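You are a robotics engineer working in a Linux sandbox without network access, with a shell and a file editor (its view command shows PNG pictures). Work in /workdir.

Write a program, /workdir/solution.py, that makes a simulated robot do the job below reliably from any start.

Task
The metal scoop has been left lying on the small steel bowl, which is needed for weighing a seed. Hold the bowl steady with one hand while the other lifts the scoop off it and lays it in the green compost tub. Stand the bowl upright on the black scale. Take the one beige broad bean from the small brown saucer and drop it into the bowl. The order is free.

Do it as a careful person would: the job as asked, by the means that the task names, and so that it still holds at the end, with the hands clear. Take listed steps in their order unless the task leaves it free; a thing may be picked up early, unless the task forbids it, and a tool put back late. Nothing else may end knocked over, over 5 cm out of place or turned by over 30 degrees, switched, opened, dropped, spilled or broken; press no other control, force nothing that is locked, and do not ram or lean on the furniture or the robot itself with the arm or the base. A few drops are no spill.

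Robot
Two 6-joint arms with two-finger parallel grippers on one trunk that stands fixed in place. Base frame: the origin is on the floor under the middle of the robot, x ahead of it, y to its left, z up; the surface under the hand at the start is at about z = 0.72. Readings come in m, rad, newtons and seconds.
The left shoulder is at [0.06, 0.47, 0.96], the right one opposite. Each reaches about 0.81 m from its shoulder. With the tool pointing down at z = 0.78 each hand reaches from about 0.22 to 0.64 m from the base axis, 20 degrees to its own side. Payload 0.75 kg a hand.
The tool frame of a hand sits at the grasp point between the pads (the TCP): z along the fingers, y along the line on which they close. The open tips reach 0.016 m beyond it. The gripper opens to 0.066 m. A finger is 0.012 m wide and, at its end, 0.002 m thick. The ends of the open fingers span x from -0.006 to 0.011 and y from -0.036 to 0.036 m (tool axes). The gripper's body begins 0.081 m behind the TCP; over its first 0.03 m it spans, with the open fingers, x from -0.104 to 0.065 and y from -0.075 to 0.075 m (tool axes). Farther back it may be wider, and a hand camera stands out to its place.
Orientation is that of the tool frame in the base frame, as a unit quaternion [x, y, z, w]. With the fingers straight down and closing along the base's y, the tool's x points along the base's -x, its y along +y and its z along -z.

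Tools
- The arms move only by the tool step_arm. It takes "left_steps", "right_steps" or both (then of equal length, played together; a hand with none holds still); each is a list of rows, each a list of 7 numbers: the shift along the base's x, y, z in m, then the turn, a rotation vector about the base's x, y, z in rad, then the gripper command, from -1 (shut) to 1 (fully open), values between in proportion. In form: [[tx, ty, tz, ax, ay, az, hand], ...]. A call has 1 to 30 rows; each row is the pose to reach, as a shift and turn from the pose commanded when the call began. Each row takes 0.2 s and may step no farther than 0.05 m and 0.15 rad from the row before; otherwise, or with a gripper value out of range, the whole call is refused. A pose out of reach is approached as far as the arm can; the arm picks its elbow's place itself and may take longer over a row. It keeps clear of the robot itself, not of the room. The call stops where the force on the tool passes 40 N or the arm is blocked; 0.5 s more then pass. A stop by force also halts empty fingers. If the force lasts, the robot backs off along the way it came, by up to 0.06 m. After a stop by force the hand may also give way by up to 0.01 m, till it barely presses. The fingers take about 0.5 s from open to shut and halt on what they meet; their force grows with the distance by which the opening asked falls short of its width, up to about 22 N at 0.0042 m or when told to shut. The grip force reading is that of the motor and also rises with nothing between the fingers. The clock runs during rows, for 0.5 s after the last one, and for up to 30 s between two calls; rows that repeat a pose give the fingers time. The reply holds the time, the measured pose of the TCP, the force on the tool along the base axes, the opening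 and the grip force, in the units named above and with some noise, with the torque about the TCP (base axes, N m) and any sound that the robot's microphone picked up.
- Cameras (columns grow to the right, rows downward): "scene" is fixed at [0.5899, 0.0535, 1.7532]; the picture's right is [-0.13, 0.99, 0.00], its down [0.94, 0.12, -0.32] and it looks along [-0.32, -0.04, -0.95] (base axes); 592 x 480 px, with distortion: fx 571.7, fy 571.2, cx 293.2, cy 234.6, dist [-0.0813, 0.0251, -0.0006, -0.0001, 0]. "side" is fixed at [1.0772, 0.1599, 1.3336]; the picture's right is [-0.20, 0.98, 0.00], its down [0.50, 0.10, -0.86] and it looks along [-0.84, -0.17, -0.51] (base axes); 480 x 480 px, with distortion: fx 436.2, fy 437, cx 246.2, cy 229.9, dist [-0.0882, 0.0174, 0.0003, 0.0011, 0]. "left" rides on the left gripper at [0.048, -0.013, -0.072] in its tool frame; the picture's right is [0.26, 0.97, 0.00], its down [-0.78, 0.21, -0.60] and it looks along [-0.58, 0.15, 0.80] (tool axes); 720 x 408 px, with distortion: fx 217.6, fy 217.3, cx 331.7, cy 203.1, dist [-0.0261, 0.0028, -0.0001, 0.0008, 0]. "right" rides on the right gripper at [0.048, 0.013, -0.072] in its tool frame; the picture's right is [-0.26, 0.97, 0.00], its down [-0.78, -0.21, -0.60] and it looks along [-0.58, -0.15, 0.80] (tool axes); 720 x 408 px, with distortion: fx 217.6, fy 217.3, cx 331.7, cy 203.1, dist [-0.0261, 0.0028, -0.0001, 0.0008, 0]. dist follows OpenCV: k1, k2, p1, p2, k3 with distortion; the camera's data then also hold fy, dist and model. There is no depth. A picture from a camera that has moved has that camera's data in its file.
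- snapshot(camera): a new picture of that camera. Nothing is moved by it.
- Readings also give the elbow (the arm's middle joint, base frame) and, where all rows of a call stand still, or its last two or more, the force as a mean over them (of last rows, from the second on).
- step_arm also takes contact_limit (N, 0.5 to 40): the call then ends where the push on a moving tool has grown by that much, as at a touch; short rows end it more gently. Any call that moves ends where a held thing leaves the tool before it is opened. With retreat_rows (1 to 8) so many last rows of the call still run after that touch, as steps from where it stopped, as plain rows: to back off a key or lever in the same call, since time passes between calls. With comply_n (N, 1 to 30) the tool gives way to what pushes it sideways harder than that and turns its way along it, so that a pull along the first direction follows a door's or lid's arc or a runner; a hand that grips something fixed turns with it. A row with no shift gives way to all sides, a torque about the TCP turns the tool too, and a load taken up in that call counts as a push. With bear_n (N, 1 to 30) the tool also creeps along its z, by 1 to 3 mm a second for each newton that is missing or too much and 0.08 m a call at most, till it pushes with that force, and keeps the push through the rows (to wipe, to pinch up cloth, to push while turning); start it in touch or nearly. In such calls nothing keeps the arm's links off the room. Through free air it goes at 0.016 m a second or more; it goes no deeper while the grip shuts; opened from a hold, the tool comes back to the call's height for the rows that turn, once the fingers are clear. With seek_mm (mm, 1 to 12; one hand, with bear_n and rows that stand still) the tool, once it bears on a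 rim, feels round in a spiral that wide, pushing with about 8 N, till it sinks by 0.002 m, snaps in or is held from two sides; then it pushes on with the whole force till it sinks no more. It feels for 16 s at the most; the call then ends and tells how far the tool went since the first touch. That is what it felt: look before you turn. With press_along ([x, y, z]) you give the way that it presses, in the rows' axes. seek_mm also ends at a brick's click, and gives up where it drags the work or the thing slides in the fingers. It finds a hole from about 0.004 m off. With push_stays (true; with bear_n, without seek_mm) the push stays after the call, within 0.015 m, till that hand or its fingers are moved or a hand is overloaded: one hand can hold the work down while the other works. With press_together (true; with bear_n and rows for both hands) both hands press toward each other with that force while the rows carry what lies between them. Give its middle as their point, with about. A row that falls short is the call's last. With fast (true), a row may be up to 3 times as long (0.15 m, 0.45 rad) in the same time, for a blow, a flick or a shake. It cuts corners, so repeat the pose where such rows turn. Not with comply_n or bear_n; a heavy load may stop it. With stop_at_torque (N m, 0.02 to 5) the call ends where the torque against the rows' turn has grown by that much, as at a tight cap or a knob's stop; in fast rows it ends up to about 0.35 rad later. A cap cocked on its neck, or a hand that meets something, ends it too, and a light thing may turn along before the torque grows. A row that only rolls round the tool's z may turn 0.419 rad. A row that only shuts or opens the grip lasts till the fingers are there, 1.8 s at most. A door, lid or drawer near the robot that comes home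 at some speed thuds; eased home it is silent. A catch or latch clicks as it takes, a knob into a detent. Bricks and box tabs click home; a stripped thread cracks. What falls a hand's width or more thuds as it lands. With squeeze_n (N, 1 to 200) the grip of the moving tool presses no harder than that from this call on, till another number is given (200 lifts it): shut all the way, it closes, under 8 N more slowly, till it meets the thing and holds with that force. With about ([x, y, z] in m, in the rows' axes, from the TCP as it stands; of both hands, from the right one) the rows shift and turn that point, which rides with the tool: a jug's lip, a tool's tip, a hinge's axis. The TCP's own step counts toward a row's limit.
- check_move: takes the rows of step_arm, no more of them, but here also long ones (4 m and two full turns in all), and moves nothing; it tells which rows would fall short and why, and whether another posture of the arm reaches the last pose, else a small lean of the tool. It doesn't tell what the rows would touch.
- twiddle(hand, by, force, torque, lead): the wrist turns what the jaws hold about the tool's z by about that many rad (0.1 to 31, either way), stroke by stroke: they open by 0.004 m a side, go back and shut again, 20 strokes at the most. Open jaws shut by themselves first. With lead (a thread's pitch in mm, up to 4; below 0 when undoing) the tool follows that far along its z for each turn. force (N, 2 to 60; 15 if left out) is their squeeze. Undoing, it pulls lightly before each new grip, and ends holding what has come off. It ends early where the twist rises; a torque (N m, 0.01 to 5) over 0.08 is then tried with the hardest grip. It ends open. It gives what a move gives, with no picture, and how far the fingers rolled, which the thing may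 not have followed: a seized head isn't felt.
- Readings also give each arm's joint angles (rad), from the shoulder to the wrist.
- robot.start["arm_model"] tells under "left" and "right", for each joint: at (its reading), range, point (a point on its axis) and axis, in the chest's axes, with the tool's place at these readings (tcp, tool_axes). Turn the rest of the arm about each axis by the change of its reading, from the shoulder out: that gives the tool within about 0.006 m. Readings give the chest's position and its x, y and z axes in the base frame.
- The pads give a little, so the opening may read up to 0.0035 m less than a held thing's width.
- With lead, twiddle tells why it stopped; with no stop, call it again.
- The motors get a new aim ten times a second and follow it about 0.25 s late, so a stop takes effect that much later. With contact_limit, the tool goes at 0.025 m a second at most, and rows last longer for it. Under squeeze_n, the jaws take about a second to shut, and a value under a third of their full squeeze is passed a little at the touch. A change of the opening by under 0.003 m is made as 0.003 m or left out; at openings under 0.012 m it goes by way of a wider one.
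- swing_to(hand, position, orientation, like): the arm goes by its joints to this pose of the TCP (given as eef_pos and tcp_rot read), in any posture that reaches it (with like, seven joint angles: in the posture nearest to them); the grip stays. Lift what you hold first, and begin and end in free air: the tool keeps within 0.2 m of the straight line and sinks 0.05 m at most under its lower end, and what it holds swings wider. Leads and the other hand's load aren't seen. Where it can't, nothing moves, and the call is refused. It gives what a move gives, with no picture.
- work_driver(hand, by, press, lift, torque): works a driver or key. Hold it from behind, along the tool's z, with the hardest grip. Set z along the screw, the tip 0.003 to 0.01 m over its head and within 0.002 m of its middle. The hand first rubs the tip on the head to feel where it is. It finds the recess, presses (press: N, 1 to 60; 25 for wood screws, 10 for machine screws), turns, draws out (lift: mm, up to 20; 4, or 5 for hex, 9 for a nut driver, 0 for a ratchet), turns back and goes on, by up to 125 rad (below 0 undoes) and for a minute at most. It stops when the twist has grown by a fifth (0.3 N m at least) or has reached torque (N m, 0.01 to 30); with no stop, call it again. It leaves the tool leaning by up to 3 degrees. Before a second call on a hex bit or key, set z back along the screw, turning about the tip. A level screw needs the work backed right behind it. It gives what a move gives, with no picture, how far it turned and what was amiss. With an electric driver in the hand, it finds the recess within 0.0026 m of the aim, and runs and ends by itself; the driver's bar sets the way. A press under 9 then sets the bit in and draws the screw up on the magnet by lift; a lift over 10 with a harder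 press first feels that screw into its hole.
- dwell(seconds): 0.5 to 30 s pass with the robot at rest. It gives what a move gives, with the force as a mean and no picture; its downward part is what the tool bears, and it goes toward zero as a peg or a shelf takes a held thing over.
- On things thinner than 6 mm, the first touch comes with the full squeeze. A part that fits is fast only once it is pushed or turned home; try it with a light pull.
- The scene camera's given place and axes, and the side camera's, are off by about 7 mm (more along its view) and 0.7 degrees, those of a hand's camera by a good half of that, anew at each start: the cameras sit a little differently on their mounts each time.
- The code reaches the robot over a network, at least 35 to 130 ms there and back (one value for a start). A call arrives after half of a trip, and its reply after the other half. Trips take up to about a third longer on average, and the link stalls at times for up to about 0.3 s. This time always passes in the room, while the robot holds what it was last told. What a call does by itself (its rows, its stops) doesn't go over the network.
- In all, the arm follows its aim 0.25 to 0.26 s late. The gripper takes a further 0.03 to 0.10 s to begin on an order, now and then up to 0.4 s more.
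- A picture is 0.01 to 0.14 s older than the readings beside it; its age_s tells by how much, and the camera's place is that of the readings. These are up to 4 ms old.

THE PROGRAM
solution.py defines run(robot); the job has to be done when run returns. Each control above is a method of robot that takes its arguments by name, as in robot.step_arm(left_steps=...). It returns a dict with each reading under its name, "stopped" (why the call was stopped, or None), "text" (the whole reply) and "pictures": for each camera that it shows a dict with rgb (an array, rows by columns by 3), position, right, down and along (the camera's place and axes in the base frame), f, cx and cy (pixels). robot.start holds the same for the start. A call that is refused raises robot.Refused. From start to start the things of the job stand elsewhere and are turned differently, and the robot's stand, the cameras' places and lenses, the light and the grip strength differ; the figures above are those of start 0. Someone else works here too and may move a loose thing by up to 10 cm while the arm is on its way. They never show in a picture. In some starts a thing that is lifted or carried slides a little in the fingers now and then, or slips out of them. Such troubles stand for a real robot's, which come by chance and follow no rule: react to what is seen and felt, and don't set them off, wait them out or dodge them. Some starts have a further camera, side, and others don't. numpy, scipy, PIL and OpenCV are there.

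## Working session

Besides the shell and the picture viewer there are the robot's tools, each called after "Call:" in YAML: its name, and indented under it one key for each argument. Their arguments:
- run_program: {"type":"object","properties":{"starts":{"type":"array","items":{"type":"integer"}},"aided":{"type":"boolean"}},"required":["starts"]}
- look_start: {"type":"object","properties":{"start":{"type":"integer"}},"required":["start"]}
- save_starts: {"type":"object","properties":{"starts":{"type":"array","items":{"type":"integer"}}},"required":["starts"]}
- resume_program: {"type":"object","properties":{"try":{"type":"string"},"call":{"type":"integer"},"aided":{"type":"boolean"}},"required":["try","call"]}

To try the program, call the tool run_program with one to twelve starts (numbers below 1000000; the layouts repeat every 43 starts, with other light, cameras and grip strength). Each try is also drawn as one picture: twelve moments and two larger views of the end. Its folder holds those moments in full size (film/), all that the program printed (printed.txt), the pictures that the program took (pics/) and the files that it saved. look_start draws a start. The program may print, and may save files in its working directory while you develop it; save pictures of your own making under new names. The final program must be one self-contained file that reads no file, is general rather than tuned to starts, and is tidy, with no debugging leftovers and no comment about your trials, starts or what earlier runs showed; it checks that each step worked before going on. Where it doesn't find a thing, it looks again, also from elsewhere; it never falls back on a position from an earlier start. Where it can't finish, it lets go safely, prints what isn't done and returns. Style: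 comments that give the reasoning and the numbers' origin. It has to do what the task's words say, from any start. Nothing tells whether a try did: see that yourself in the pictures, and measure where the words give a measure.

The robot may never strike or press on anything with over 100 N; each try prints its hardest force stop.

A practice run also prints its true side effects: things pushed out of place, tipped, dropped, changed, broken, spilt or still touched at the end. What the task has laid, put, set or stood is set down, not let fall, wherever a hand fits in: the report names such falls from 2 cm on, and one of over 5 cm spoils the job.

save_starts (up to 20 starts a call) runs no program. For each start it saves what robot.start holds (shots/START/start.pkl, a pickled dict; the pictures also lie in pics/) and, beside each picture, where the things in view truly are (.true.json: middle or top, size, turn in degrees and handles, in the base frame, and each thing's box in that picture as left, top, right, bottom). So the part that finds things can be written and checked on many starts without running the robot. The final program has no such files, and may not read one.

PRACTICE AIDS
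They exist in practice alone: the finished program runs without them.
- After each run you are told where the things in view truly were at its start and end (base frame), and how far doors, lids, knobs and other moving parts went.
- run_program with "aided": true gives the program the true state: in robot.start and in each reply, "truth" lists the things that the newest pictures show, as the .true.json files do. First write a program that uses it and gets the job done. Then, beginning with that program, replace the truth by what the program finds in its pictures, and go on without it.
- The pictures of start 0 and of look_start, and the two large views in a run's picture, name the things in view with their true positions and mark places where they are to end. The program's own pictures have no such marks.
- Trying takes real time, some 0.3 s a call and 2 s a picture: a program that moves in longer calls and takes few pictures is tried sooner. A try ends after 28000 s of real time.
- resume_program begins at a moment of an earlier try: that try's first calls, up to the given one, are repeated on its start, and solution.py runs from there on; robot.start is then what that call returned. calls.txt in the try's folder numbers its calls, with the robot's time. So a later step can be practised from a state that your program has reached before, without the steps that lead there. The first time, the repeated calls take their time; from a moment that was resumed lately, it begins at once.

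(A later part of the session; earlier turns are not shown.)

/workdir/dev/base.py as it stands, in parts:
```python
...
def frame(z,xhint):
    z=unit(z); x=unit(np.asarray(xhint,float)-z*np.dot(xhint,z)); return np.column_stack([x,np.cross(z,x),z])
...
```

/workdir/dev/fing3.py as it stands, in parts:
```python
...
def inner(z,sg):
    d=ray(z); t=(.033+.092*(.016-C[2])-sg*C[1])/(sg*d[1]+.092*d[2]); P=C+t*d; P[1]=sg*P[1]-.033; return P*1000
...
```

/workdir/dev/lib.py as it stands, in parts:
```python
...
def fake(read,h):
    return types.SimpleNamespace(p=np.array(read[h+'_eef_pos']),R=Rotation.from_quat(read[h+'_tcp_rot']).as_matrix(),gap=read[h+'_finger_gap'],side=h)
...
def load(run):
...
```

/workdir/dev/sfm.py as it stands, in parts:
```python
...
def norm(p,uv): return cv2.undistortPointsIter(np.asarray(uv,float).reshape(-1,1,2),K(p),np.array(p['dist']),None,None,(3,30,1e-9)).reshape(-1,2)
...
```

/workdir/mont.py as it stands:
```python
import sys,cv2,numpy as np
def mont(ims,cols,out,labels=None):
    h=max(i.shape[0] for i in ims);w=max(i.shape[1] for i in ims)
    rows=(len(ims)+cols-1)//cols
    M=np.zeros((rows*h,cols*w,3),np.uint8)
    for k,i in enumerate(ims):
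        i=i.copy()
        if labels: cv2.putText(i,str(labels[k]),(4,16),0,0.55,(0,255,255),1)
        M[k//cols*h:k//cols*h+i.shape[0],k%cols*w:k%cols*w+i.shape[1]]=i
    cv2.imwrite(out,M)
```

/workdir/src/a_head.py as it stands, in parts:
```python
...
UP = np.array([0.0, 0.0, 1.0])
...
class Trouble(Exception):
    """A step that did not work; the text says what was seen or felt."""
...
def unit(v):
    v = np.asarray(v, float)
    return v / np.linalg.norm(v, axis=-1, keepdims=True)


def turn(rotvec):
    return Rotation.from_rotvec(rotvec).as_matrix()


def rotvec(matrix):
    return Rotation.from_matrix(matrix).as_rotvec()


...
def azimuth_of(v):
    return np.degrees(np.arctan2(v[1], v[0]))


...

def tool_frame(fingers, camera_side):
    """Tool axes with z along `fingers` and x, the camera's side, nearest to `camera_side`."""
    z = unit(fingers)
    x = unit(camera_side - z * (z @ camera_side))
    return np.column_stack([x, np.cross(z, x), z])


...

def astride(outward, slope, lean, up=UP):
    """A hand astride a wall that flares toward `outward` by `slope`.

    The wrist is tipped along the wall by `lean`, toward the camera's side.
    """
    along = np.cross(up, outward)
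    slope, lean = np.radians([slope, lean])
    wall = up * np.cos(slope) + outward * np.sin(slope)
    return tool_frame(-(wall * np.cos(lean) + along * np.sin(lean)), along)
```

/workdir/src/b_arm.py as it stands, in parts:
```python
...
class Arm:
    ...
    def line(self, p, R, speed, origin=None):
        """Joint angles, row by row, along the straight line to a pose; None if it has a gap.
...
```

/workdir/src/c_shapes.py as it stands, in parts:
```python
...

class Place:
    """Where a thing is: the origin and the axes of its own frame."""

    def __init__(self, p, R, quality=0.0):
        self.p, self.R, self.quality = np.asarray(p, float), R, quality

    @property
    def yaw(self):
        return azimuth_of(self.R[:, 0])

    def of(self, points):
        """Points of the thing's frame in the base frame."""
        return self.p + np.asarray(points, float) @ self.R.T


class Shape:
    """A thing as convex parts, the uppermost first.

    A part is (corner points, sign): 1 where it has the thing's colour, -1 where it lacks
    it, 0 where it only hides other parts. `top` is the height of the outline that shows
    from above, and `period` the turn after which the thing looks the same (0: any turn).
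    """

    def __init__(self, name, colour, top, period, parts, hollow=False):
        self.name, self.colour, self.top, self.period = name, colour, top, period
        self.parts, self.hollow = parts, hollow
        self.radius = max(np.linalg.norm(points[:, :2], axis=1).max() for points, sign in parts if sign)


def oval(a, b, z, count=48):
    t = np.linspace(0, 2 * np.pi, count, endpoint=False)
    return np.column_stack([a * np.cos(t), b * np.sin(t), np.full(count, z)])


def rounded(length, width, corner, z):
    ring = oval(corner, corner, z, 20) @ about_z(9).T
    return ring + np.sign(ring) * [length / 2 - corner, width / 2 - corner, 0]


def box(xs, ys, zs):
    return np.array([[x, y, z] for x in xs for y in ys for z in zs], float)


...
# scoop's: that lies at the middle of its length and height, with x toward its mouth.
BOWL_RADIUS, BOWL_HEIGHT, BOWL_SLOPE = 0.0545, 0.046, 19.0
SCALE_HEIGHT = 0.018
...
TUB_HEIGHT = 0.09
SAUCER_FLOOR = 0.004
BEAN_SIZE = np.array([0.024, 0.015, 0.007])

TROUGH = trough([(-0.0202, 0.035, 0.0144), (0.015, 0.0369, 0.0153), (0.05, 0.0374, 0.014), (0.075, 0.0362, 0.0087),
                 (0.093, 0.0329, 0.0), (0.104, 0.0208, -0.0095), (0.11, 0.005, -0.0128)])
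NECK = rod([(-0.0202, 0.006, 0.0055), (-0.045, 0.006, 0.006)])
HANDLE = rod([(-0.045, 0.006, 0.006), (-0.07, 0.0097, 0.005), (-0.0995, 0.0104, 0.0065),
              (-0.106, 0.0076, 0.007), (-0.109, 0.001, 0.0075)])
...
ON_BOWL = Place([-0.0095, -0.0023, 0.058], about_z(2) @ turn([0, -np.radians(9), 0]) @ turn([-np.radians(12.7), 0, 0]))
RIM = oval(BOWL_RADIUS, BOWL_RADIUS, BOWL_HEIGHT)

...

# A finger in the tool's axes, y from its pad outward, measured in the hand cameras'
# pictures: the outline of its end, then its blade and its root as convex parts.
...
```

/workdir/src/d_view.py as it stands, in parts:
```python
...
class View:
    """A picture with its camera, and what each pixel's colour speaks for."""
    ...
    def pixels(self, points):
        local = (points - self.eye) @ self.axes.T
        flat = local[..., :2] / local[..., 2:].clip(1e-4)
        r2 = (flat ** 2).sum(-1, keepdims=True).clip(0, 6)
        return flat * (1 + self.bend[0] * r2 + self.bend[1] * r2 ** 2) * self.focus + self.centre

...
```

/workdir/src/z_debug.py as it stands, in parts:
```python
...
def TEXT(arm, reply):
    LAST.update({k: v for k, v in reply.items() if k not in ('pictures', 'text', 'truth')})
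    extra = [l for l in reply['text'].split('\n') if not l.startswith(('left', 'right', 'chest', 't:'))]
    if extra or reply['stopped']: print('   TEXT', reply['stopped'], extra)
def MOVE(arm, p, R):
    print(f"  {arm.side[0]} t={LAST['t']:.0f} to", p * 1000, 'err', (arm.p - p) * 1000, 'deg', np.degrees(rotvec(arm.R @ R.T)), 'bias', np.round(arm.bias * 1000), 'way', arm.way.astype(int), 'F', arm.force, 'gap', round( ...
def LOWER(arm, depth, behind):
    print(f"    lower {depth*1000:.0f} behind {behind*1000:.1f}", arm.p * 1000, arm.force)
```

View /workdir/v/a.png

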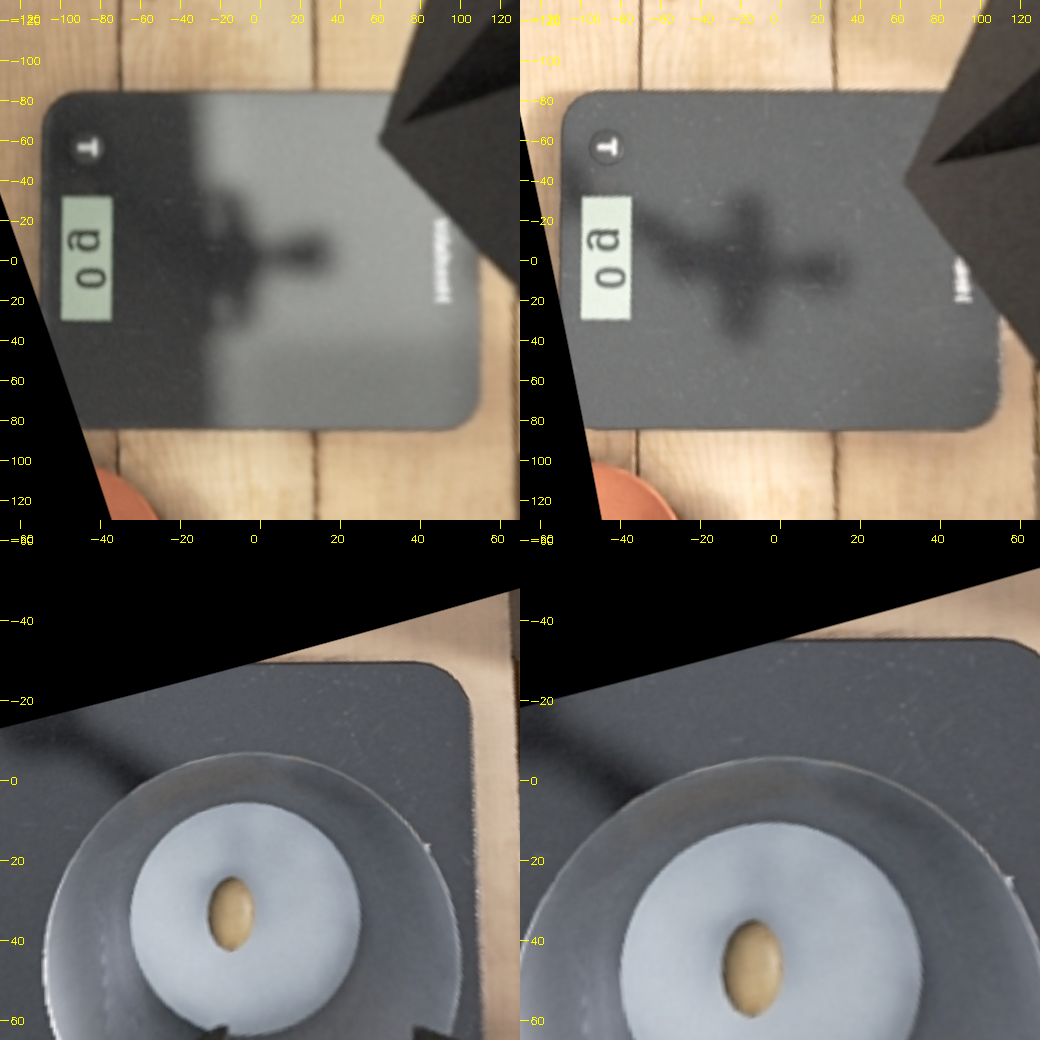

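```bash
cd /workdir && cat dev/e2.py dev/base.py | head -120; head -c 2500 runs/005_start7/printed.txt; grep -n "check" runs/00[3-5]*/calls.txt | head
```

```text
def run(robot):
    b=Bot(robot); T=truth(robot)
    c=np.array(T['weighing dish']['centre']); c[2]=0.766
    D=frame([0,0,-1],[-1,0,0])
    b.move('left',[0.33,0.33,1.0],D)
    b.move('right',[0.35,-0.2,0.95],D)
    for g in[1,0.3,-0.4,-0.7,-1,1]:
        r=[[0,0,0,0,0,0,g]]*5
        b.last=robot.step_arm(left_steps=r,right_steps=r); print(g,b.last['left_finger_gap'],b.last['right_finger_gap'],b.last['right_gripper_force'])
        b.snap('left'); b.snap('right')
    def chk(h,p,R,tag):
        rows=b.rows(h,p,R,12,-0.7); r=robot.check_move(**{h+'_steps':rows}); print(tag,np.round(ik(h,p,R),2),r['text'][:230].replace('\n',' | '))
    up=np.array([0,0,0.05])
    R=pinch(hdir(180),20,0,1); p=c+0.053*hdir(180)+[0,0,0.004]
    b.move('right',p+2*up,R,grip=-0.7); print(np.round(ik('right',*b.pose('right')),2),b.last['right_joint angles'])
    for x in[0.36,0.33,0.30,0.28,0.26,0.24,0.22]:
        chk('right',np.array([x,0,0.77]),R,f'bowl x{x}')
    for x in[0.28,0.26,0.24,0.23,0.21]:
        chk('right',np.array([x,-0.1,0.74]),frame([0,0,-1],[0,-1,0]),f'bean closex x{x}')
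        chk('right',np.array([x,-0.1,0.74]),frame([0,0,-1],[-1,0,0]),f'bean closey x{x}')
    b.move('right',p+up,R)
    b.move('left',c+[0.04,0.2,0.2],pinch(hdir(0),5,25,1),grip=-0.4)
    for az,tilt in((0,5),(180,14)):
      for tl in(15,30):
        for y in(0.02,0.045):
            s=1 if az==0 else -1
            chk('left',c+up+0.037*hdir(az)+[0,y,0.028],pinch(hdir(az),tilt,tl*s,s),f'scoop az{az} lean{tl} y{y}')
    b.move('left',c+up+[0.037,0.03,0.028],pinch(hdir(0),5,30,1));print(np.round(ik('left',*b.pose('left')),2),b.last['left_joint angles'])
    b.snap('side');b.snap('scene');b.snap('left');b.snap('right')
    b.save()
import pickle
import numpy as np
from scipy.spatial.transform import Rotation as Rot
def unit(v):
    v=np.asarray(v,float); return v/np.linalg.norm(v)
def frame(z,xhint):
    z=unit(z); x=unit(np.asarray(xhint,float)-z*np.dot(xhint,z)); return np.column_stack([x,np.cross(z,x),z])
SH={'left':np.array([.06,.47,.96]),'right':np.array([.06,-.47,.96])}
def wrist_dist(h,p,R): return np.linalg.norm(p-0.2*R[:,2]-SH[h])
def lean(az,tilt):
    """tool z when the hand leans toward azimuth az by tilt (deg)"""
    a,t=np.radians([az,tilt]); return np.array([-np.cos(a)*np.sin(t),-np.sin(a)*np.sin(t),-np.cos(t)])
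def hdir(az): return np.array([np.cos(np.radians(az)),np.sin(np.radians(az)),0])
class Bot:
    def __init__(s,robot):
        s.r=robot; s.last=robot.start; s.log=[]
        s.cmd={h:s.pose(h) for h in('left','right')}; s.grip={'left':1.,'right':1.}
    def pose(s,h): return np.array(s.last[h+'_eef_pos']),Rot.from_quat(s.last[h+'_tcp_rot']).as_matrix()
    def rows(s,h,p,R,n,grip):
        p0,R0=s.cmd[h]; rv=Rot.from_matrix(R@R0.T).as_rotvec()
        return [[*map(float,(p-p0)*k/n),*map(float,rv*k/n),grip] for k in range(1,n+1)]
    def move(s,h,p=None,R=None,grip=None,step=0.03,hold=2,**kw):
        p0,R0=s.cmd[h]
        p=p0 if p is None else np.asarray(p,float)
        if R is None: R=R0
        if grip is not None: s.grip[h]=grip
        a=np.linalg.norm(Rot.from_matrix(R@R0.T).as_rotvec())
        n=max(1,int(np.ceil(max(np.linalg.norm(p-p0)/step,a/0.12))))
        n=min(n,30-hold)
        rows=s.rows(h,p,R,n,s.grip[h]); rows+= [rows[-1]]*hold
        s.last=s.r.step_arm(**{h+'_steps':rows},**kw); s.cmd[h]=(p,R)
        q,Q=s.pose(h)
        print(h,'err mm',np.round((q-p)*1000,1),'deg',np.round(np.degrees(Rot.from_matrix(Q@R.T).as_rotvec()),1),'F',s.last[h+'_force'],'gap',s.last[h+'_finger_gap'],s.last[h+'_gripper_force'],'stop',s.last['stopped'])
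        extra=[l for l in s.last['text'].split('\n') if not l.startswith(('left','right','chest','t:'))]
        if extra: print('   ',extra)
        if np.linalg.norm(q-p)>0.015 or s.last['stopped']: s.cmd[h]=(q,Q)
        return s.last
    def snap(s,c,tag=''):
        r=s.r.snapshot(camera=c)
        s.log.append(dict(tag=tag,cam=c,pic=r['pictures'][c],read={k:v for k,v in s.last.items() if k not in('pictures','text')},truth=r.get('truth')))
        return r
    def save(s): pickle.dump(s.log,open('log.pkl','wb'))
def truth(robot):
    return {t['name']:t for t in (robot.start['truth']['things'] if isinstance(robot.start['truth'],dict) else robot.start['truth'])}
def ik(h,p,R):
    """waist, elbow bend, forearm roll, wrist pitch, wrist roll, wrist distance"""
    w=p-0.2*R[:,2]-SH[h]; d=np.linalg.norm(w); psi=np.arctan2(w[1],w[0]); r=np.hypot(w[0],w[1])
    el=np.arctan2(w[2],r)-np.arccos(np.clip((d*d+.09-.306**2)/(2*d*.3),-1,1))
    f=np.array([np.cos(psi)*np.cos(el),np.sin(psi)*np.cos(el),np.sin(el)]); s=np.array([-np.sin(psi),np.cos(psi),0]); dn=np.cross(s,f)
    z=R[:,2]; pitch=np.arccos(np.clip(z@f,-1,1)); roll=np.arctan2(z@s,z@dn)
    ax=unit(np.cross(f,z)); x0=np.cross(ax,z); tw=np.arctan2(R[:,0]@ax,R[:,0]@x0)
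    return d,psi,roll,pitch,tw
def pinch(out,tilt,tlean,xsign,up=np.array([0,0,1.])):
    """out: outward normal of the wall; tool leans outward by tilt, along tangent (up x out) by tlean"""
    t=np.cross(up,out); a,l=np.radians([tilt,tlean]); back=(up*np.cos(a)+out*np.sin(a))*np.cos(l)+t*np.sin(l)
    return frame(-back,t*xsign)
left err mm [ 0.8 -0.1 -0.2] deg [-0.3  1.   0.2] F [12.5, -7.5, 3.4] gap 0.066 0.1 stop None
right err mm [ 0.1 -1.1 -6.4] deg [-0.9  0.7 -0.1] F [13.2, 12.4, 0.4] gap 0.066 0.0 stop None
1 0.066 0.066 0.0
0.3 0.0429 0.0429 0.1
-0.4 0.02 0.02 0.1
-0.7 0.0099 0.0099 0.2
-1 0.0 0.0 23.1
1 0.066 0.0658 0.0
right err mm [-1.2 -4.8  0.3] deg [-0.2  1.5 -0. ] F [-6.6, -14.9, 2.1] gap 0.0095 0.0 stop None
[ 0.53  1.12 -0.32  1.12 -0.33] [1.117, 0.679, 0.0, 1.218, -0.323, 1.126, -0.33]
bowl x0.36 [ 0.52  1.11 -0.4   0.91 -0.23] every row is in reach
bowl x0.33 [ 0.51  1.17 -0.41  0.9  -0.16] every row is in reach
bowl x0.3 [ 0.5   1.22 -0.43  0.88 -0.09] every row is in reach
bowl x0.28 [ 0.49  1.26 -0.44  0.88 -0.04] every row is in reach
bowl x0.26 [ 0.49  1.3  -0.44  0.88  0.  ] right hand would fall short: row 11, 12 (row 11: the arm would meet the robot's body; short by 0.007 m and 0.0 rad; no clear posture reaches the last pose from here; it does with the tool turned by [0.0, 0.262, 0.0] rad about the 
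bowl x0.24 [ 0.48  1.34 -0.45  0.88  0.05] right hand would fall short: row 11, 12 (row 11: the arm would meet the robot's body; short by 0.009 m and 0.0 rad; no clear posture reaches the last pose from here; it does with the tool turned by [0.0, 0.262, 0.0] rad about the 
bowl x0.22 [ 0.48  1.38 -0.45  0.88  0.09] right hand would fall short: row 11, 12 (row 11: the arm would meet the robot's body; short by 0.01 m and 0.0 rad; no clear posture reaches the last pose from here; it does with the tool turned by [0.0, 0.262, 0.0] rad about the b
bean closex x0.28 [ 0.43  1.03  0.    0.73 -0.54] every row is in reach
bean closey x0.28 [0.43 1.03 0.   0.73 1.03] every row is in reach
bean closex x0.26 [ 0.42  1.08  0.    0.71 -0.5 ] every row is in reach
bean closey x0.26 [0.42 1.08 0.   0.71 1.08] every row is in reach
bean closex x0.24 [ 0.41  1.12  0.    0.69 -0.45] right hand would fall short: row 11, 12 (row 11: the arm would meet the robot's body; short by 0.008 m and 0.017 rad; no clear posture reaches the last pose from here; it does with the tool turned by [-0.192, 0.192, 0.0] rad about
bean closey x0.24 [0.41 1.12 0.   0.69 1.12] right hand would fall short: row 12 (row 12: the arm would meet the robot's body; short by 0.009 m and 0.07 rad; no clear posture reaches the last pose from here; it does with the tool turned by [-0.192, 0.192, 0.0] rad about the 
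bean closex x0.23 [ 0.41  1.14  0.    0.68 -0.43] right hand would fall short: row 11, 12 (row 11: truns/005_start7/calls.txt:22:22 19.0 s check_move
runs/005_start7/calls.txt:23:23 19.1 s check_move
runs/005_start7/calls.txt:24:24 19.1 s check_move
runs/005_start7/calls.txt:25:25 19.1 s check_move
runs/005_start7/calls.txt:26:26 19.2 s check_move
runs/005_start7/calls.txt:27:27 19.2 s check_move
runs/005_start7/calls.txt:28:28 19.3 s check_move
runs/005_start7/calls.txt:29:29 19.3 s check_move
runs/005_start7/calls.txt:30:30 19.4 s check_move
runs/005_start7/calls.txt:31:31 19.4 s check_move
```

```bash
cd /workdir && tail -n 9 runs/005_start7/printed.txt | cut -c1-330; cat > dev/m2.py <<'EOF'
exec(open('/workdir/dev/lib.py').read())
RAIL=box((-0.02,0.02),(-0.075,0.075),(-0.111,-0.081)); ST=box((-0.104,-0.06),(-0.021,0.021),(-0.13,-0.081))
ims=[]
def dr(pic,read,z=3,size=(700,600)):
    v=View(pic); im=(255*(v.rgb[...,::-1]/255)**.55).astype(np.uint8); im=cv2.resize(im,None,fx=z,fy=z,interpolation=cv2.INTER_CUBIC); cs=[]
    for h in('left','right'):
        a=fake(read,h); P=Place(a.p,a.R)
        for B,c in((RAIL,(0,255,255)),(ST,(0,255,0))):
            uv=(v.pixels(P.of(B))+.5)*z; cs.append(uv.mean(0))
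            for i in range(8):
                for j in range(i):
                    if bin(i^j).count('1')==1: cv2.line(im,tuple(uv[i].astype(int)),tuple(uv[j].astype(int)),c,1,cv2.LINE_AA)
    c=np.mean(cs,0); x0=int(np.clip(c[0]-size[0]/2,0,im.shape[1]-size[0])); y0=int(np.clip(c[1]-size[1]/2,0,im.shape[0]-size[1]))
    return im[y0:y0+size[1],x0:x0+size[0]]
L=pickle.load(open('runs/005_start7/log.pkl','rb'))
for l in L[-4:-2]: ims.append(dr(l['pic'],l['read']))
L=pickle.load(open('runs/008_start0/log.pkl','rb'))
l=[l for l in L if l['tag']=='both'][0]; 
rd=dict(l['read']); ims.append(dr(l['pic'],rd))
s=pickle.load(open('shots/0/start.pkl','rb')); ims.append(dr(s['pictures']['side'],s,2))
mont(ims,2,'v/a.png')
for i in range(32):
    s=pickle.load(open(f'shots/{i}/start.pkl','rb'))
    import json
    T={}
    for f in glob.glob(f'shots/{i}/pics/*.true.json'):
        t=json.load(open(f)); t=t['things'] if isinstance(t,dict) else t
        T.update({x['name']:x for x in t})
    b=np.array(T['weighing dish']['centre']); t=np.array(T['compost tub']['centre'])
    print(i,(b[:2]*1000).astype(int),((t-b)[:2]*1000).astype(int),T['compost tub']['yaw'],end=' | ')
EOF
python dev/m2.py
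```

```text
scoop az0 lean15 y0.045 [ 0.55 -0.75 -0.27  1.17  0.9 ] every row is in reach
scoop az0 lean30 y0.02 [ 0.53 -0.72 -0.55  0.94  1.1 ] every row is in reach
scoop az0 lean30 y0.045 [ 0.52 -0.69 -0.58  0.92  1.17] every row is in reach
scoop az180 lean15 y0.02 [ 0.48 -0.99  0.08  0.71  0.56] left hand would fall short: row 11, 12 (row 11: the arm would meet the other arm; short by 0.019 m and 0.035 rad; no clear posture reaches the last pose from here; it does with the tool turned by [-0.332, 0.367, -0.175] rad about 
scoop az180 lean15 y0.045 [ 0.46 -0.96  0.07  0.66  0.6 ] left hand would fall short: row 11, 12 (row 11: the arm would meet the other arm; short by 0.018 m and 0.035 rad; no clear posture reaches the last pose from here; it does with the tool turned by [0.017, 0.244, -0.07] rad about th
scoop az180 lean30 y0.02 [ 0.44 -0.92 -0.36  0.39  1.01] left hand would fall short: row 11, 12 (row 11: the arm would meet the other arm; short by 0.018 m and 0.035 rad; no clear posture reaches the last pose from here; it does with the tool turned by [0.035, 0.227, -0.122] rad about t
scoop az180 lean30 y0.045 [ 0.42 -0.88 -0.45  0.37  1.13] left hand would fall short: row 11, 12 (row 11: the arm would meet the other arm; short by 0.007 m and 0.017 rad; no clear posture reaches the last pose from here; it does with the tool turned by [0.035, 0.227, -0.122] rad about t
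left err mm [-3.5  5.6 -2.1] deg [ 0.6  1.5 -0.8] F [-15.2, 12.9, 4.2] gap 0.0194 0.0 stop None
[ 0.53 -0.7  -0.57  0.96  1.14] [0.7, 0.754, 0.0, 1.239, 0.567, 0.967, -1.14]
0 [455   0] [-105  289] -176.0 | 1 [455  50] [-48 306] -1.0 | 2 [405   0] [-68 293] -158.0 | 3 [405  50] [-44 334] 102.0 | 4 [455 -50] [-97 357] -178.0 | 5 [455 -50] [-121  370] -94.0 | 6 [455 -50] [-100  293] 105.0 | 7 [405   0] [-21 264] 87.0 | 8 [405 -50] [-67 295] -27.0 | 9 [405 -50] [-47 303] -74.0 | 10 [455 -50] [-119  365] -96.0 | 11 [405   0] [-78 401] 101.0 | 12 [355   0] [-41 313] 85.0 | 13 [455 -50] [-96 338] 178.0 | 14 [405 -50] [-105  274] -91.0 | 15 [455  50] [-83 354] -151.0 | 16 [455   0] [-84 253] -86.0 | 17 [455  50] [-108  329] -101.0 | 18 [405  50] [-78 252] 2.0 | 19 [455  50] [-72 335] -56.0 | 20 [355  -1] [-92 311] -8.0 | 21 [455  50] [-68 335] 133.0 | 22 [405 -50] [-70 384] -111.0 | 23 [455 -50] [-60 295] 76.0 | 24 [455   0] [-54 359] 101.0 | 25 [455 -50] [-108  371] 114.0 | 26 [455  50] [-119  270] -86.0 | 27 [355   0] [-50 325] -90.0 | 28 [405 -50] [-44 337] -72.0 | 29 [405   0] [-115  363] -82.0 | 30 [405   0] [-79 339] 141.0 | 31 [455 -50] [-81 304] -13.0 | 
```

View /workdir/v/a.png

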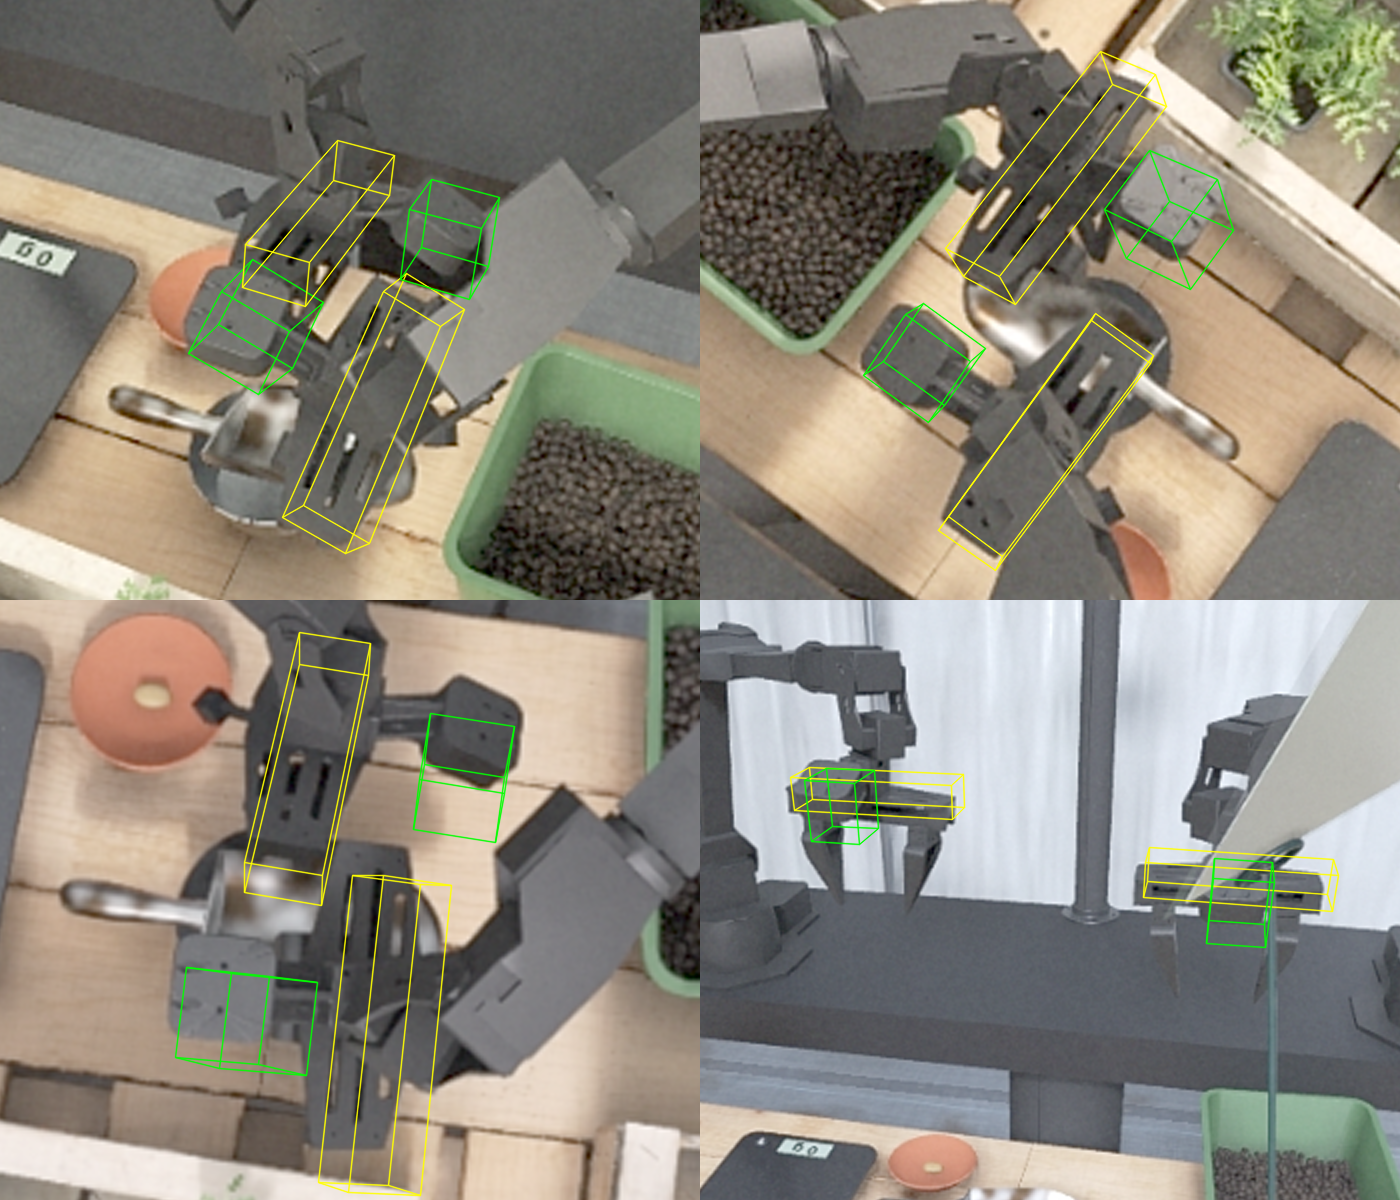

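```bash
cd /workdir && cp -r src src_old
python - <<'EOF'
import re
a=open('src/a_head.py').read()
a=a.replace('''def tool_frame(''','''def tilt_of(R):
    return np.degrees(np.arccos(min(R[2, 2], 1.0)))


class Place:
    """Where a thing is: the origin and the axes of its own frame."""

    def __init__(self, p, R):
        self.p, self.R = np.asarray(p, float), R

    @property
    def yaw(self):
        return azimuth_of(self.R[:, 0])

    def of(self, points):
        """Points of this frame in the frame that it stands in."""
        return self.p + np.asarray(points, float) @ self.R.T

    def __matmul__(self, inner):
        return Place(self.of(inner.p), self.R @ inner.R)

    def inverse(self):
        return Place(-self.p @ self.R, self.R.T)

    def moved(self, shift):
        return Place(self.p + shift, self.R)

    def back(self, distance):
        """A hand's pose, drawn back along its fingers."""
        return self.moved(-distance * self.R[:, 2])


def tool_frame(''')
a=a.replace('''def astride(outward, slope, lean, up=UP):''','''def astride(outward, slope, lean):''').replace("np.cross(up, outward)","np.cross(UP, outward)").replace("wall = up *","wall = UP *")
open('src/a_head.py','w').write(a)
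EOF
cat > src/b_arm.py <<'EOF'


# ---------------------------------------------------------------- moving an arm

OPEN = 0.066                            # widest opening of the fingers
TIPS = np.array([0.0034, 0.0, 0.016])   # the middle of the fingertips, in the tool's axes
JOINTS = [0, 1, 3, 4, 5, 6]             # the third of the seven listed joints is fixed


class Arm:
    """One arm, moved along straight lines with its joints' friction made up for.

    A moving joint trails its command: at the shoulder by 1 to 2 cm at the fingertips. The
    lag has four parts: a constant, the sag under the arm's weight, the friction, and the
    friction that this weight adds. Each joint is commanded ahead of its path by that lag,
    and the four parts are learnt from every move (a Kalman filter for each joint).
    """

    # The parts (rad, and rad per metre of lever) from waist to wrist, as to-and-fro
    # moves measure them, and how far they may be off.
    LAG = np.array([[0, 0, 0.003, 0], [0, 0, 0.005, 0.032], [0, 0, 0.001, 0.03],
                    [0, 0, 0.001, 0.03], [0, 0, 0.002, 0.03], [0, 0, 0.002, 0]], float)
    LAG_DOUBT = np.array([0.02, 0.03, 0.002, 0.008])

    def __init__(self, robot, side):
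        self.robot, self.side = robot, side
        start = robot.start
        model = start["arm_model"][side]
        chest, axes = np.array(start["chest position"]), np.array(start["chest axes"])
        self.rest = np.array(model["at"])[JOINTS]
        self.limits = np.array(model["range"])[JOINTS]
        self.points = chest + np.array(model["point"])[JOINTS] @ axes
        self.axes = unit(np.array(model["axis"])[JOINTS] @ axes)
        self.rest_p = chest + np.array(model["tcp"]) @ axes
        self.rest_R = Rotation.from_matrix((np.array(model["tool_axes"]) @ axes).T).as_matrix()
        self.shoulder = self.points[1]
        self.sense(start)
        self.aim = self.pose                # the pose last commanded
        self.opening = OPEN
        self.way = np.zeros(6)              # the way that each joint last turned
        self.lag = self.LAG.copy()
        self.doubt = np.array([np.diag(self.LAG_DOUBT ** 2)] * 6)

    def sense(self, reply):
        def reading(name):
            return np.array(reply[f"{self.side}_{name}"], float)
        self.pose = Place(reading("eef_pos"), Rotation.from_quat(reading("tcp_rot")).as_matrix())
        self.gap, self.elbow = float(reading("finger_gap")), reading("elbow")
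        # The joint readings are coarser than the tool's, so they only seed the angles.
        seed = reading("joint angles")[JOINTS]
        self.q = self.inverse(self.pose, seed, margin=-1.0)
        if self.q is None:
            self.q = seed

    def forward(self, q):
        """The tool's pose and the Jacobian at these joint angles."""
        R, shift = np.eye(3), np.zeros(3)
        axes, points = [], []
        for axis, point, step in zip(self.axes, self.points, turn(self.axes * (q - self.rest)[:, None])):
            axes.append(R @ axis)
            points.append(R @ point + shift)
            shift = shift + R @ (point - step @ point)
            R = R @ step
        p = R @ self.rest_p + shift
        return Place(p, R @ self.rest_R), np.hstack([np.cross(axes, p - np.array(points)), axes]).T

    def inverse(self, pose, seed, margin=0.06):
        """The joint angles near `seed` for a pose, or None if it is out of their range."""
        q = np.array(seed)
        for _ in range(40):
            at, jacobian = self.forward(q)
            miss = np.r_[pose.p - at.p, rotvec(pose.R @ at.R.T)]
            if np.abs(miss).max() < 2e-5:
                inside = (q > self.limits[:, 0] + margin) & (q < self.limits[:, 1] - margin)
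                return q if inside.all() else None
            step = jacobian.T @ np.linalg.solve(jacobian @ jacobian.T + 1e-6 * np.eye(6), miss)
            q += step / max(1.0, np.abs(step).max() / 0.3)
        return None

    def line(self, pose, speed=0.15, q=None):
        """Joint angles, row by row, along the straight line to a pose; None if it has a gap.

        The line starts and ends slowly, since a joint that arrives fast coasts on.
        """
        q = self.q if q is None else q
        start = self.forward(q)[0]
        shift, swing = pose.p - start.p, rotvec(pose.R @ start.R.T)
        seconds = 1.5 * max(np.linalg.norm(shift) / speed, np.linalg.norm(swing) / 0.5)
        path = []
        for share in (1 - np.cos(np.linspace(0, np.pi, int(seconds / 0.2) + 3)[1:])) / 2:
            before, q = q, self.inverse(Place(start.p + shift * share, turn(swing * share) @ start.R), q)
            if q is None or np.abs(q - before).max() > 0.6:
                return None
            path.append(q)
        return path

    def lag_terms(self, q):
        """What the lag's four parts are multiplied by. The weight acts 12 cm behind the TCP."""
        pose, jacobian = self.forward(q)
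        lever = jacobian[2] - np.cross(jacobian[3:].T, 0.12 * pose.R[:, 2])[:, 2]
        return np.column_stack([np.ones(6), lever, self.way, self.way * np.abs(lever)])

    def command_for(self, q):
        return self.forward(q + (self.lag_terms(q) * self.lag).sum(1))[0]

    def play(self, path, learn=True):
        """Follow a path of joint angles."""
        poses, start, peak = [self.aim], self.q, self.q
        for q in path:
            # A joint changes its way only for more than 1 mrad: half a millimetre at most.
            turns = (np.abs(q - peak) > 0.001) & ((q - peak) * self.way <= 0)
            self.way = np.where(turns, np.sign(q - peak), self.way)
            peak = np.where((q - peak) * self.way > 0, q, peak)
            last, pose = poses[-1], self.command_for(q)
            shift, swing = pose.p - last.p, rotvec(pose.R @ last.R.T)
            # A row may step by 0.05 m and 0.15 rad, and a call has 30 rows.
            rows = int(max(np.linalg.norm(shift) / 0.048, np.linalg.norm(swing) / 0.145)) + 1
            poses += [Place(last.p + shift * k / rows, turn(swing * k / rows) @ last.R) for k in range(1, rows + 1)]
        poses = poses[1:] + [poses[-1]]
        for first in range(0, len(poses), 30):
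            self.send(poses[first:first + 30])
        # The constant drifts by about 8 mrad for each radian that the arm travels.
        self.doubt[:, 0, 0] += (0.008 * np.linalg.norm(self.q - start)) ** 2 + 0.0005 ** 2
        if learn:
            terms = self.lag_terms(path[-1])
            LEARN(self, path[-1], terms)
            spread = np.einsum("jab,jb->ja", self.doubt, terms)
            gain = spread / ((spread * terms).sum(1, keepdims=True) + 0.001 ** 2)
            self.lag += gain * (path[-1] - self.q)[:, None]
            self.doubt -= gain[:, :, None] * spread[:, None, :]

    def rows(self, poses):
        hand = 2 * self.opening / OPEN - 1
        steps = [[*(pose.p - self.aim.p).tolist(), *rotvec(pose.R @ self.aim.R.T).tolist(), float(hand)] for pose in poses]
        return {f"{self.side}_steps": steps}

    def send(self, poses, **options):
        reply = self.robot.step_arm(**self.rows(poses), **options)
        self.sense(reply)
        self.aim = poses[-1]
        TEXT(self, reply)
        # Friction and sag leave the tool 3 cm off its command at most. Beyond that, or after
        # a stop, the robot has given up the command and holds the pose that it got to.
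        if reply["stopped"] or np.linalg.norm(self.aim.p - self.pose.p) > 0.06:
            self.aim = self.pose
            self.doubt[:, 0, 0] += 0.02 ** 2
            raise Trouble(f"the {self.side} arm was stopped: {reply['stopped'] or 'it fell short'}")

    def clear_at(self, pose):
        """Whether the arm gets to a pose without meeting the robot itself."""
        return "fall short" not in self.robot.check_move(**self.rows([pose]))["text"]

    def go(self, pose, speed=0.15, learn=True):
        """Go straight to a pose."""
        path = self.line(pose, speed)
        if path is None:
            raise Trouble(f"the {self.side} hand does not reach {np.round(pose.p, 2)}")
        self.play(path, learn)
        MOVE(self, pose)

    def lower(self, pose, beyond):
        """Go down from a pose in 2 mm steps until something bears the hand. Returns whether it does.

        The arm is soft, about 2 N a millimetre, and its force reading is mostly friction.
        So the touch shows best as the tool falling behind; in free air it lags by 1.5 mm at most.
        """
        least = np.inf
        for depth in np.arange(0.002, beyond + 0.005, 0.002):
            q = self.inverse(pose.moved(-depth * UP), self.q)
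            if q is None:
                break
            self.play([q], learn=False)
            behind = self.pose.p[2] - (pose.p[2] - depth)
            LOWER(self, depth, behind)
            if behind - least > 0.003:
                self.send([self.aim.moved(UP * (behind - least - 0.001))] * 2)
                return True
            least = min(least, max(behind, 0.0))
        return False

    def grip(self, opening, squeeze=200):
        """Set the fingers and give them time; 200 N stands for no limit on the squeeze."""
        self.opening = opening
        self.send([self.aim] * 6, squeeze_n=squeeze)
EOF
python - <<'EOF'
c=open('/workdir/src/c_shapes.py').read()
i=c.index('class Place'); j=c.index('def oval')
c=c[:i]+'''class Shape:
    """A thing as convex parts, the uppermost first; a part is (corner points, colour).

    `colour` is what the thing is first sought by and `top` the height at which that shows
    from above. `period` is the turn after which it looks the same (0: any turn). A `floor`
    is a part that is seen through the last one.
    """

    def __init__(self, name, colour, top, period, parts, floor=None, hollow=False):
        self.name, self.colour, self.top, self.period = name, colour, top, period
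        self.parts, self.floor, self.hollow = parts + ([floor] if floor else []), floor, hollow
        self.corners = np.vstack([corners for corners, _ in parts])
        self.radius = np.linalg.norm(self.corners[:, :2], axis=1).max()
        self.colours = sorted({colour for _, colour in self.parts})


'''+c[j:]
i=c.index('RIM = oval'); j=c.index('# A finger in the tool')
c=c[:i]+'''RIM, FLOOR = oval(BOWL_RADIUS, BOWL_RADIUS, BOWL_HEIGHT), oval(0.0385, 0.0385, BOWL_FLOOR)
BEAN_BODY = np.vstack([oval(0.012 * r, 0.0075 * r, z, 24) for r, z in ((0.6, 0.0007), (1, 0.0035), (0.6, 0.0063))])

SCOOP = Shape("scoop", "grey", 0.006, 360, [(part, "grey") for part in (TROUGH, HANDLE, NECK)])
STACK = Shape("bowl with the scoop", "grey", 0.064, 360,
              [(ON_BOWL.of(part), "grey") for part in (TROUGH, HANDLE, NECK)] + [(RIM, "grey")])
BOWL = Shape("bowl", "grey", BOWL_HEIGHT, 0, [(RIM, "grey")], floor=(FLOOR, "light"))
SCALE = Shape("scale", "grey", SCALE_HEIGHT, 360,
              [(box((-0.1, -0.074), (-0.031, 0.031), (SCALE_HEIGHT,)), "light"),
               (np.vstack([rounded(0.22, 0.17, 0.018, z) for z in (0.004, SCALE_HEIGHT)]), "grey")])
TUB = Shape("tub", "green", TUB_HEIGHT, 180,
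            [(np.vstack([rounded(0.24, 0.18, 0.02, TUB_HEIGHT), rounded(0.24, 0.18, 0.02, 0.083),
                         rounded(0.205, 0.145, 0.015, 0.0)]), "green")], hollow=True)
SAUCER = Shape("saucer", "red", 0.021, 0, [(np.vstack([oval(0.0495, 0.0495, 0.02), oval(0.03, 0.03, 0.0)]), "red")])
BEAN = Shape("bean", "beige", 0.0035, 180, [(BEAN_BODY, "beige")])
# Steel on the black scale hardly differs in colour, but the bowl's floor mirrors the roof light.
BOWL_ON_SCALE = Shape("bowl", "light", BOWL_FLOOR, 0, [(RIM, "light")], floor=(FLOOR, "light"))

'''+c[j:]
c=c.replace("BOWL_RADIUS, BOWL_HEIGHT, BOWL_SLOPE = 0.0545, 0.046, 19.0","BOWL_RADIUS, BOWL_HEIGHT, BOWL_FLOOR, BOWL_SLOPE = 0.0545, 0.046, 0.002, 19.0")
c=c.replace("BEAN_SIZE = np.array([0.024, 0.015, 0.007])\n","")
open('/workdir/src/c_shapes.py','w').write(c)
EOF
sed -n 1,20p src/c_shapes.py
cat > dev/m3.py <<'EOF'
import pickle,glob,numpy as np,cv2,sys
sys.path.insert(0,'/workdir')
from mont import mont
ims=[]
for s in [1,4,11,12,18,20,25,27,28,29]:
    L=pickle.load(open(f'runs/006_start{s}/log.pkl','rb'))
    for l in L:
        if l['tag'] in('bean15','bean4'):
            im=l['pic']['rgb'][:260,200:460,::-1]; ims.append(im)
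mont(ims,5,'v/a.png')
EOF
python dev/m3.py
```

```text
# ---------------------------------------------------------------- shapes

class Shape:
    """A thing as convex parts, the uppermost first; a part is (corner points, colour).

    `colour` is what the thing is first sought by and `top` the height at which that shows
    from above. `period` is the turn after which it looks the same (0: any turn). A `floor`
    is a part that is seen through the last one.
    """

    def __init__(self, name, colour, top, period, parts, floor=None, hollow=False):
        self.name, self.colour, self.top, self.period = name, colour, top, period
        self.parts, self.floor, self.hollow = parts + ([floor] if floor else []), floor, hollow
        self.corners = np.vstack([corners for corners, _ in parts])
        self.radius = np.linalg.norm(self.corners[:, :2], axis=1).max()
        self.colours = sorted({colour for _, colour in self.parts})


def oval(a, b, z, count=48):
```

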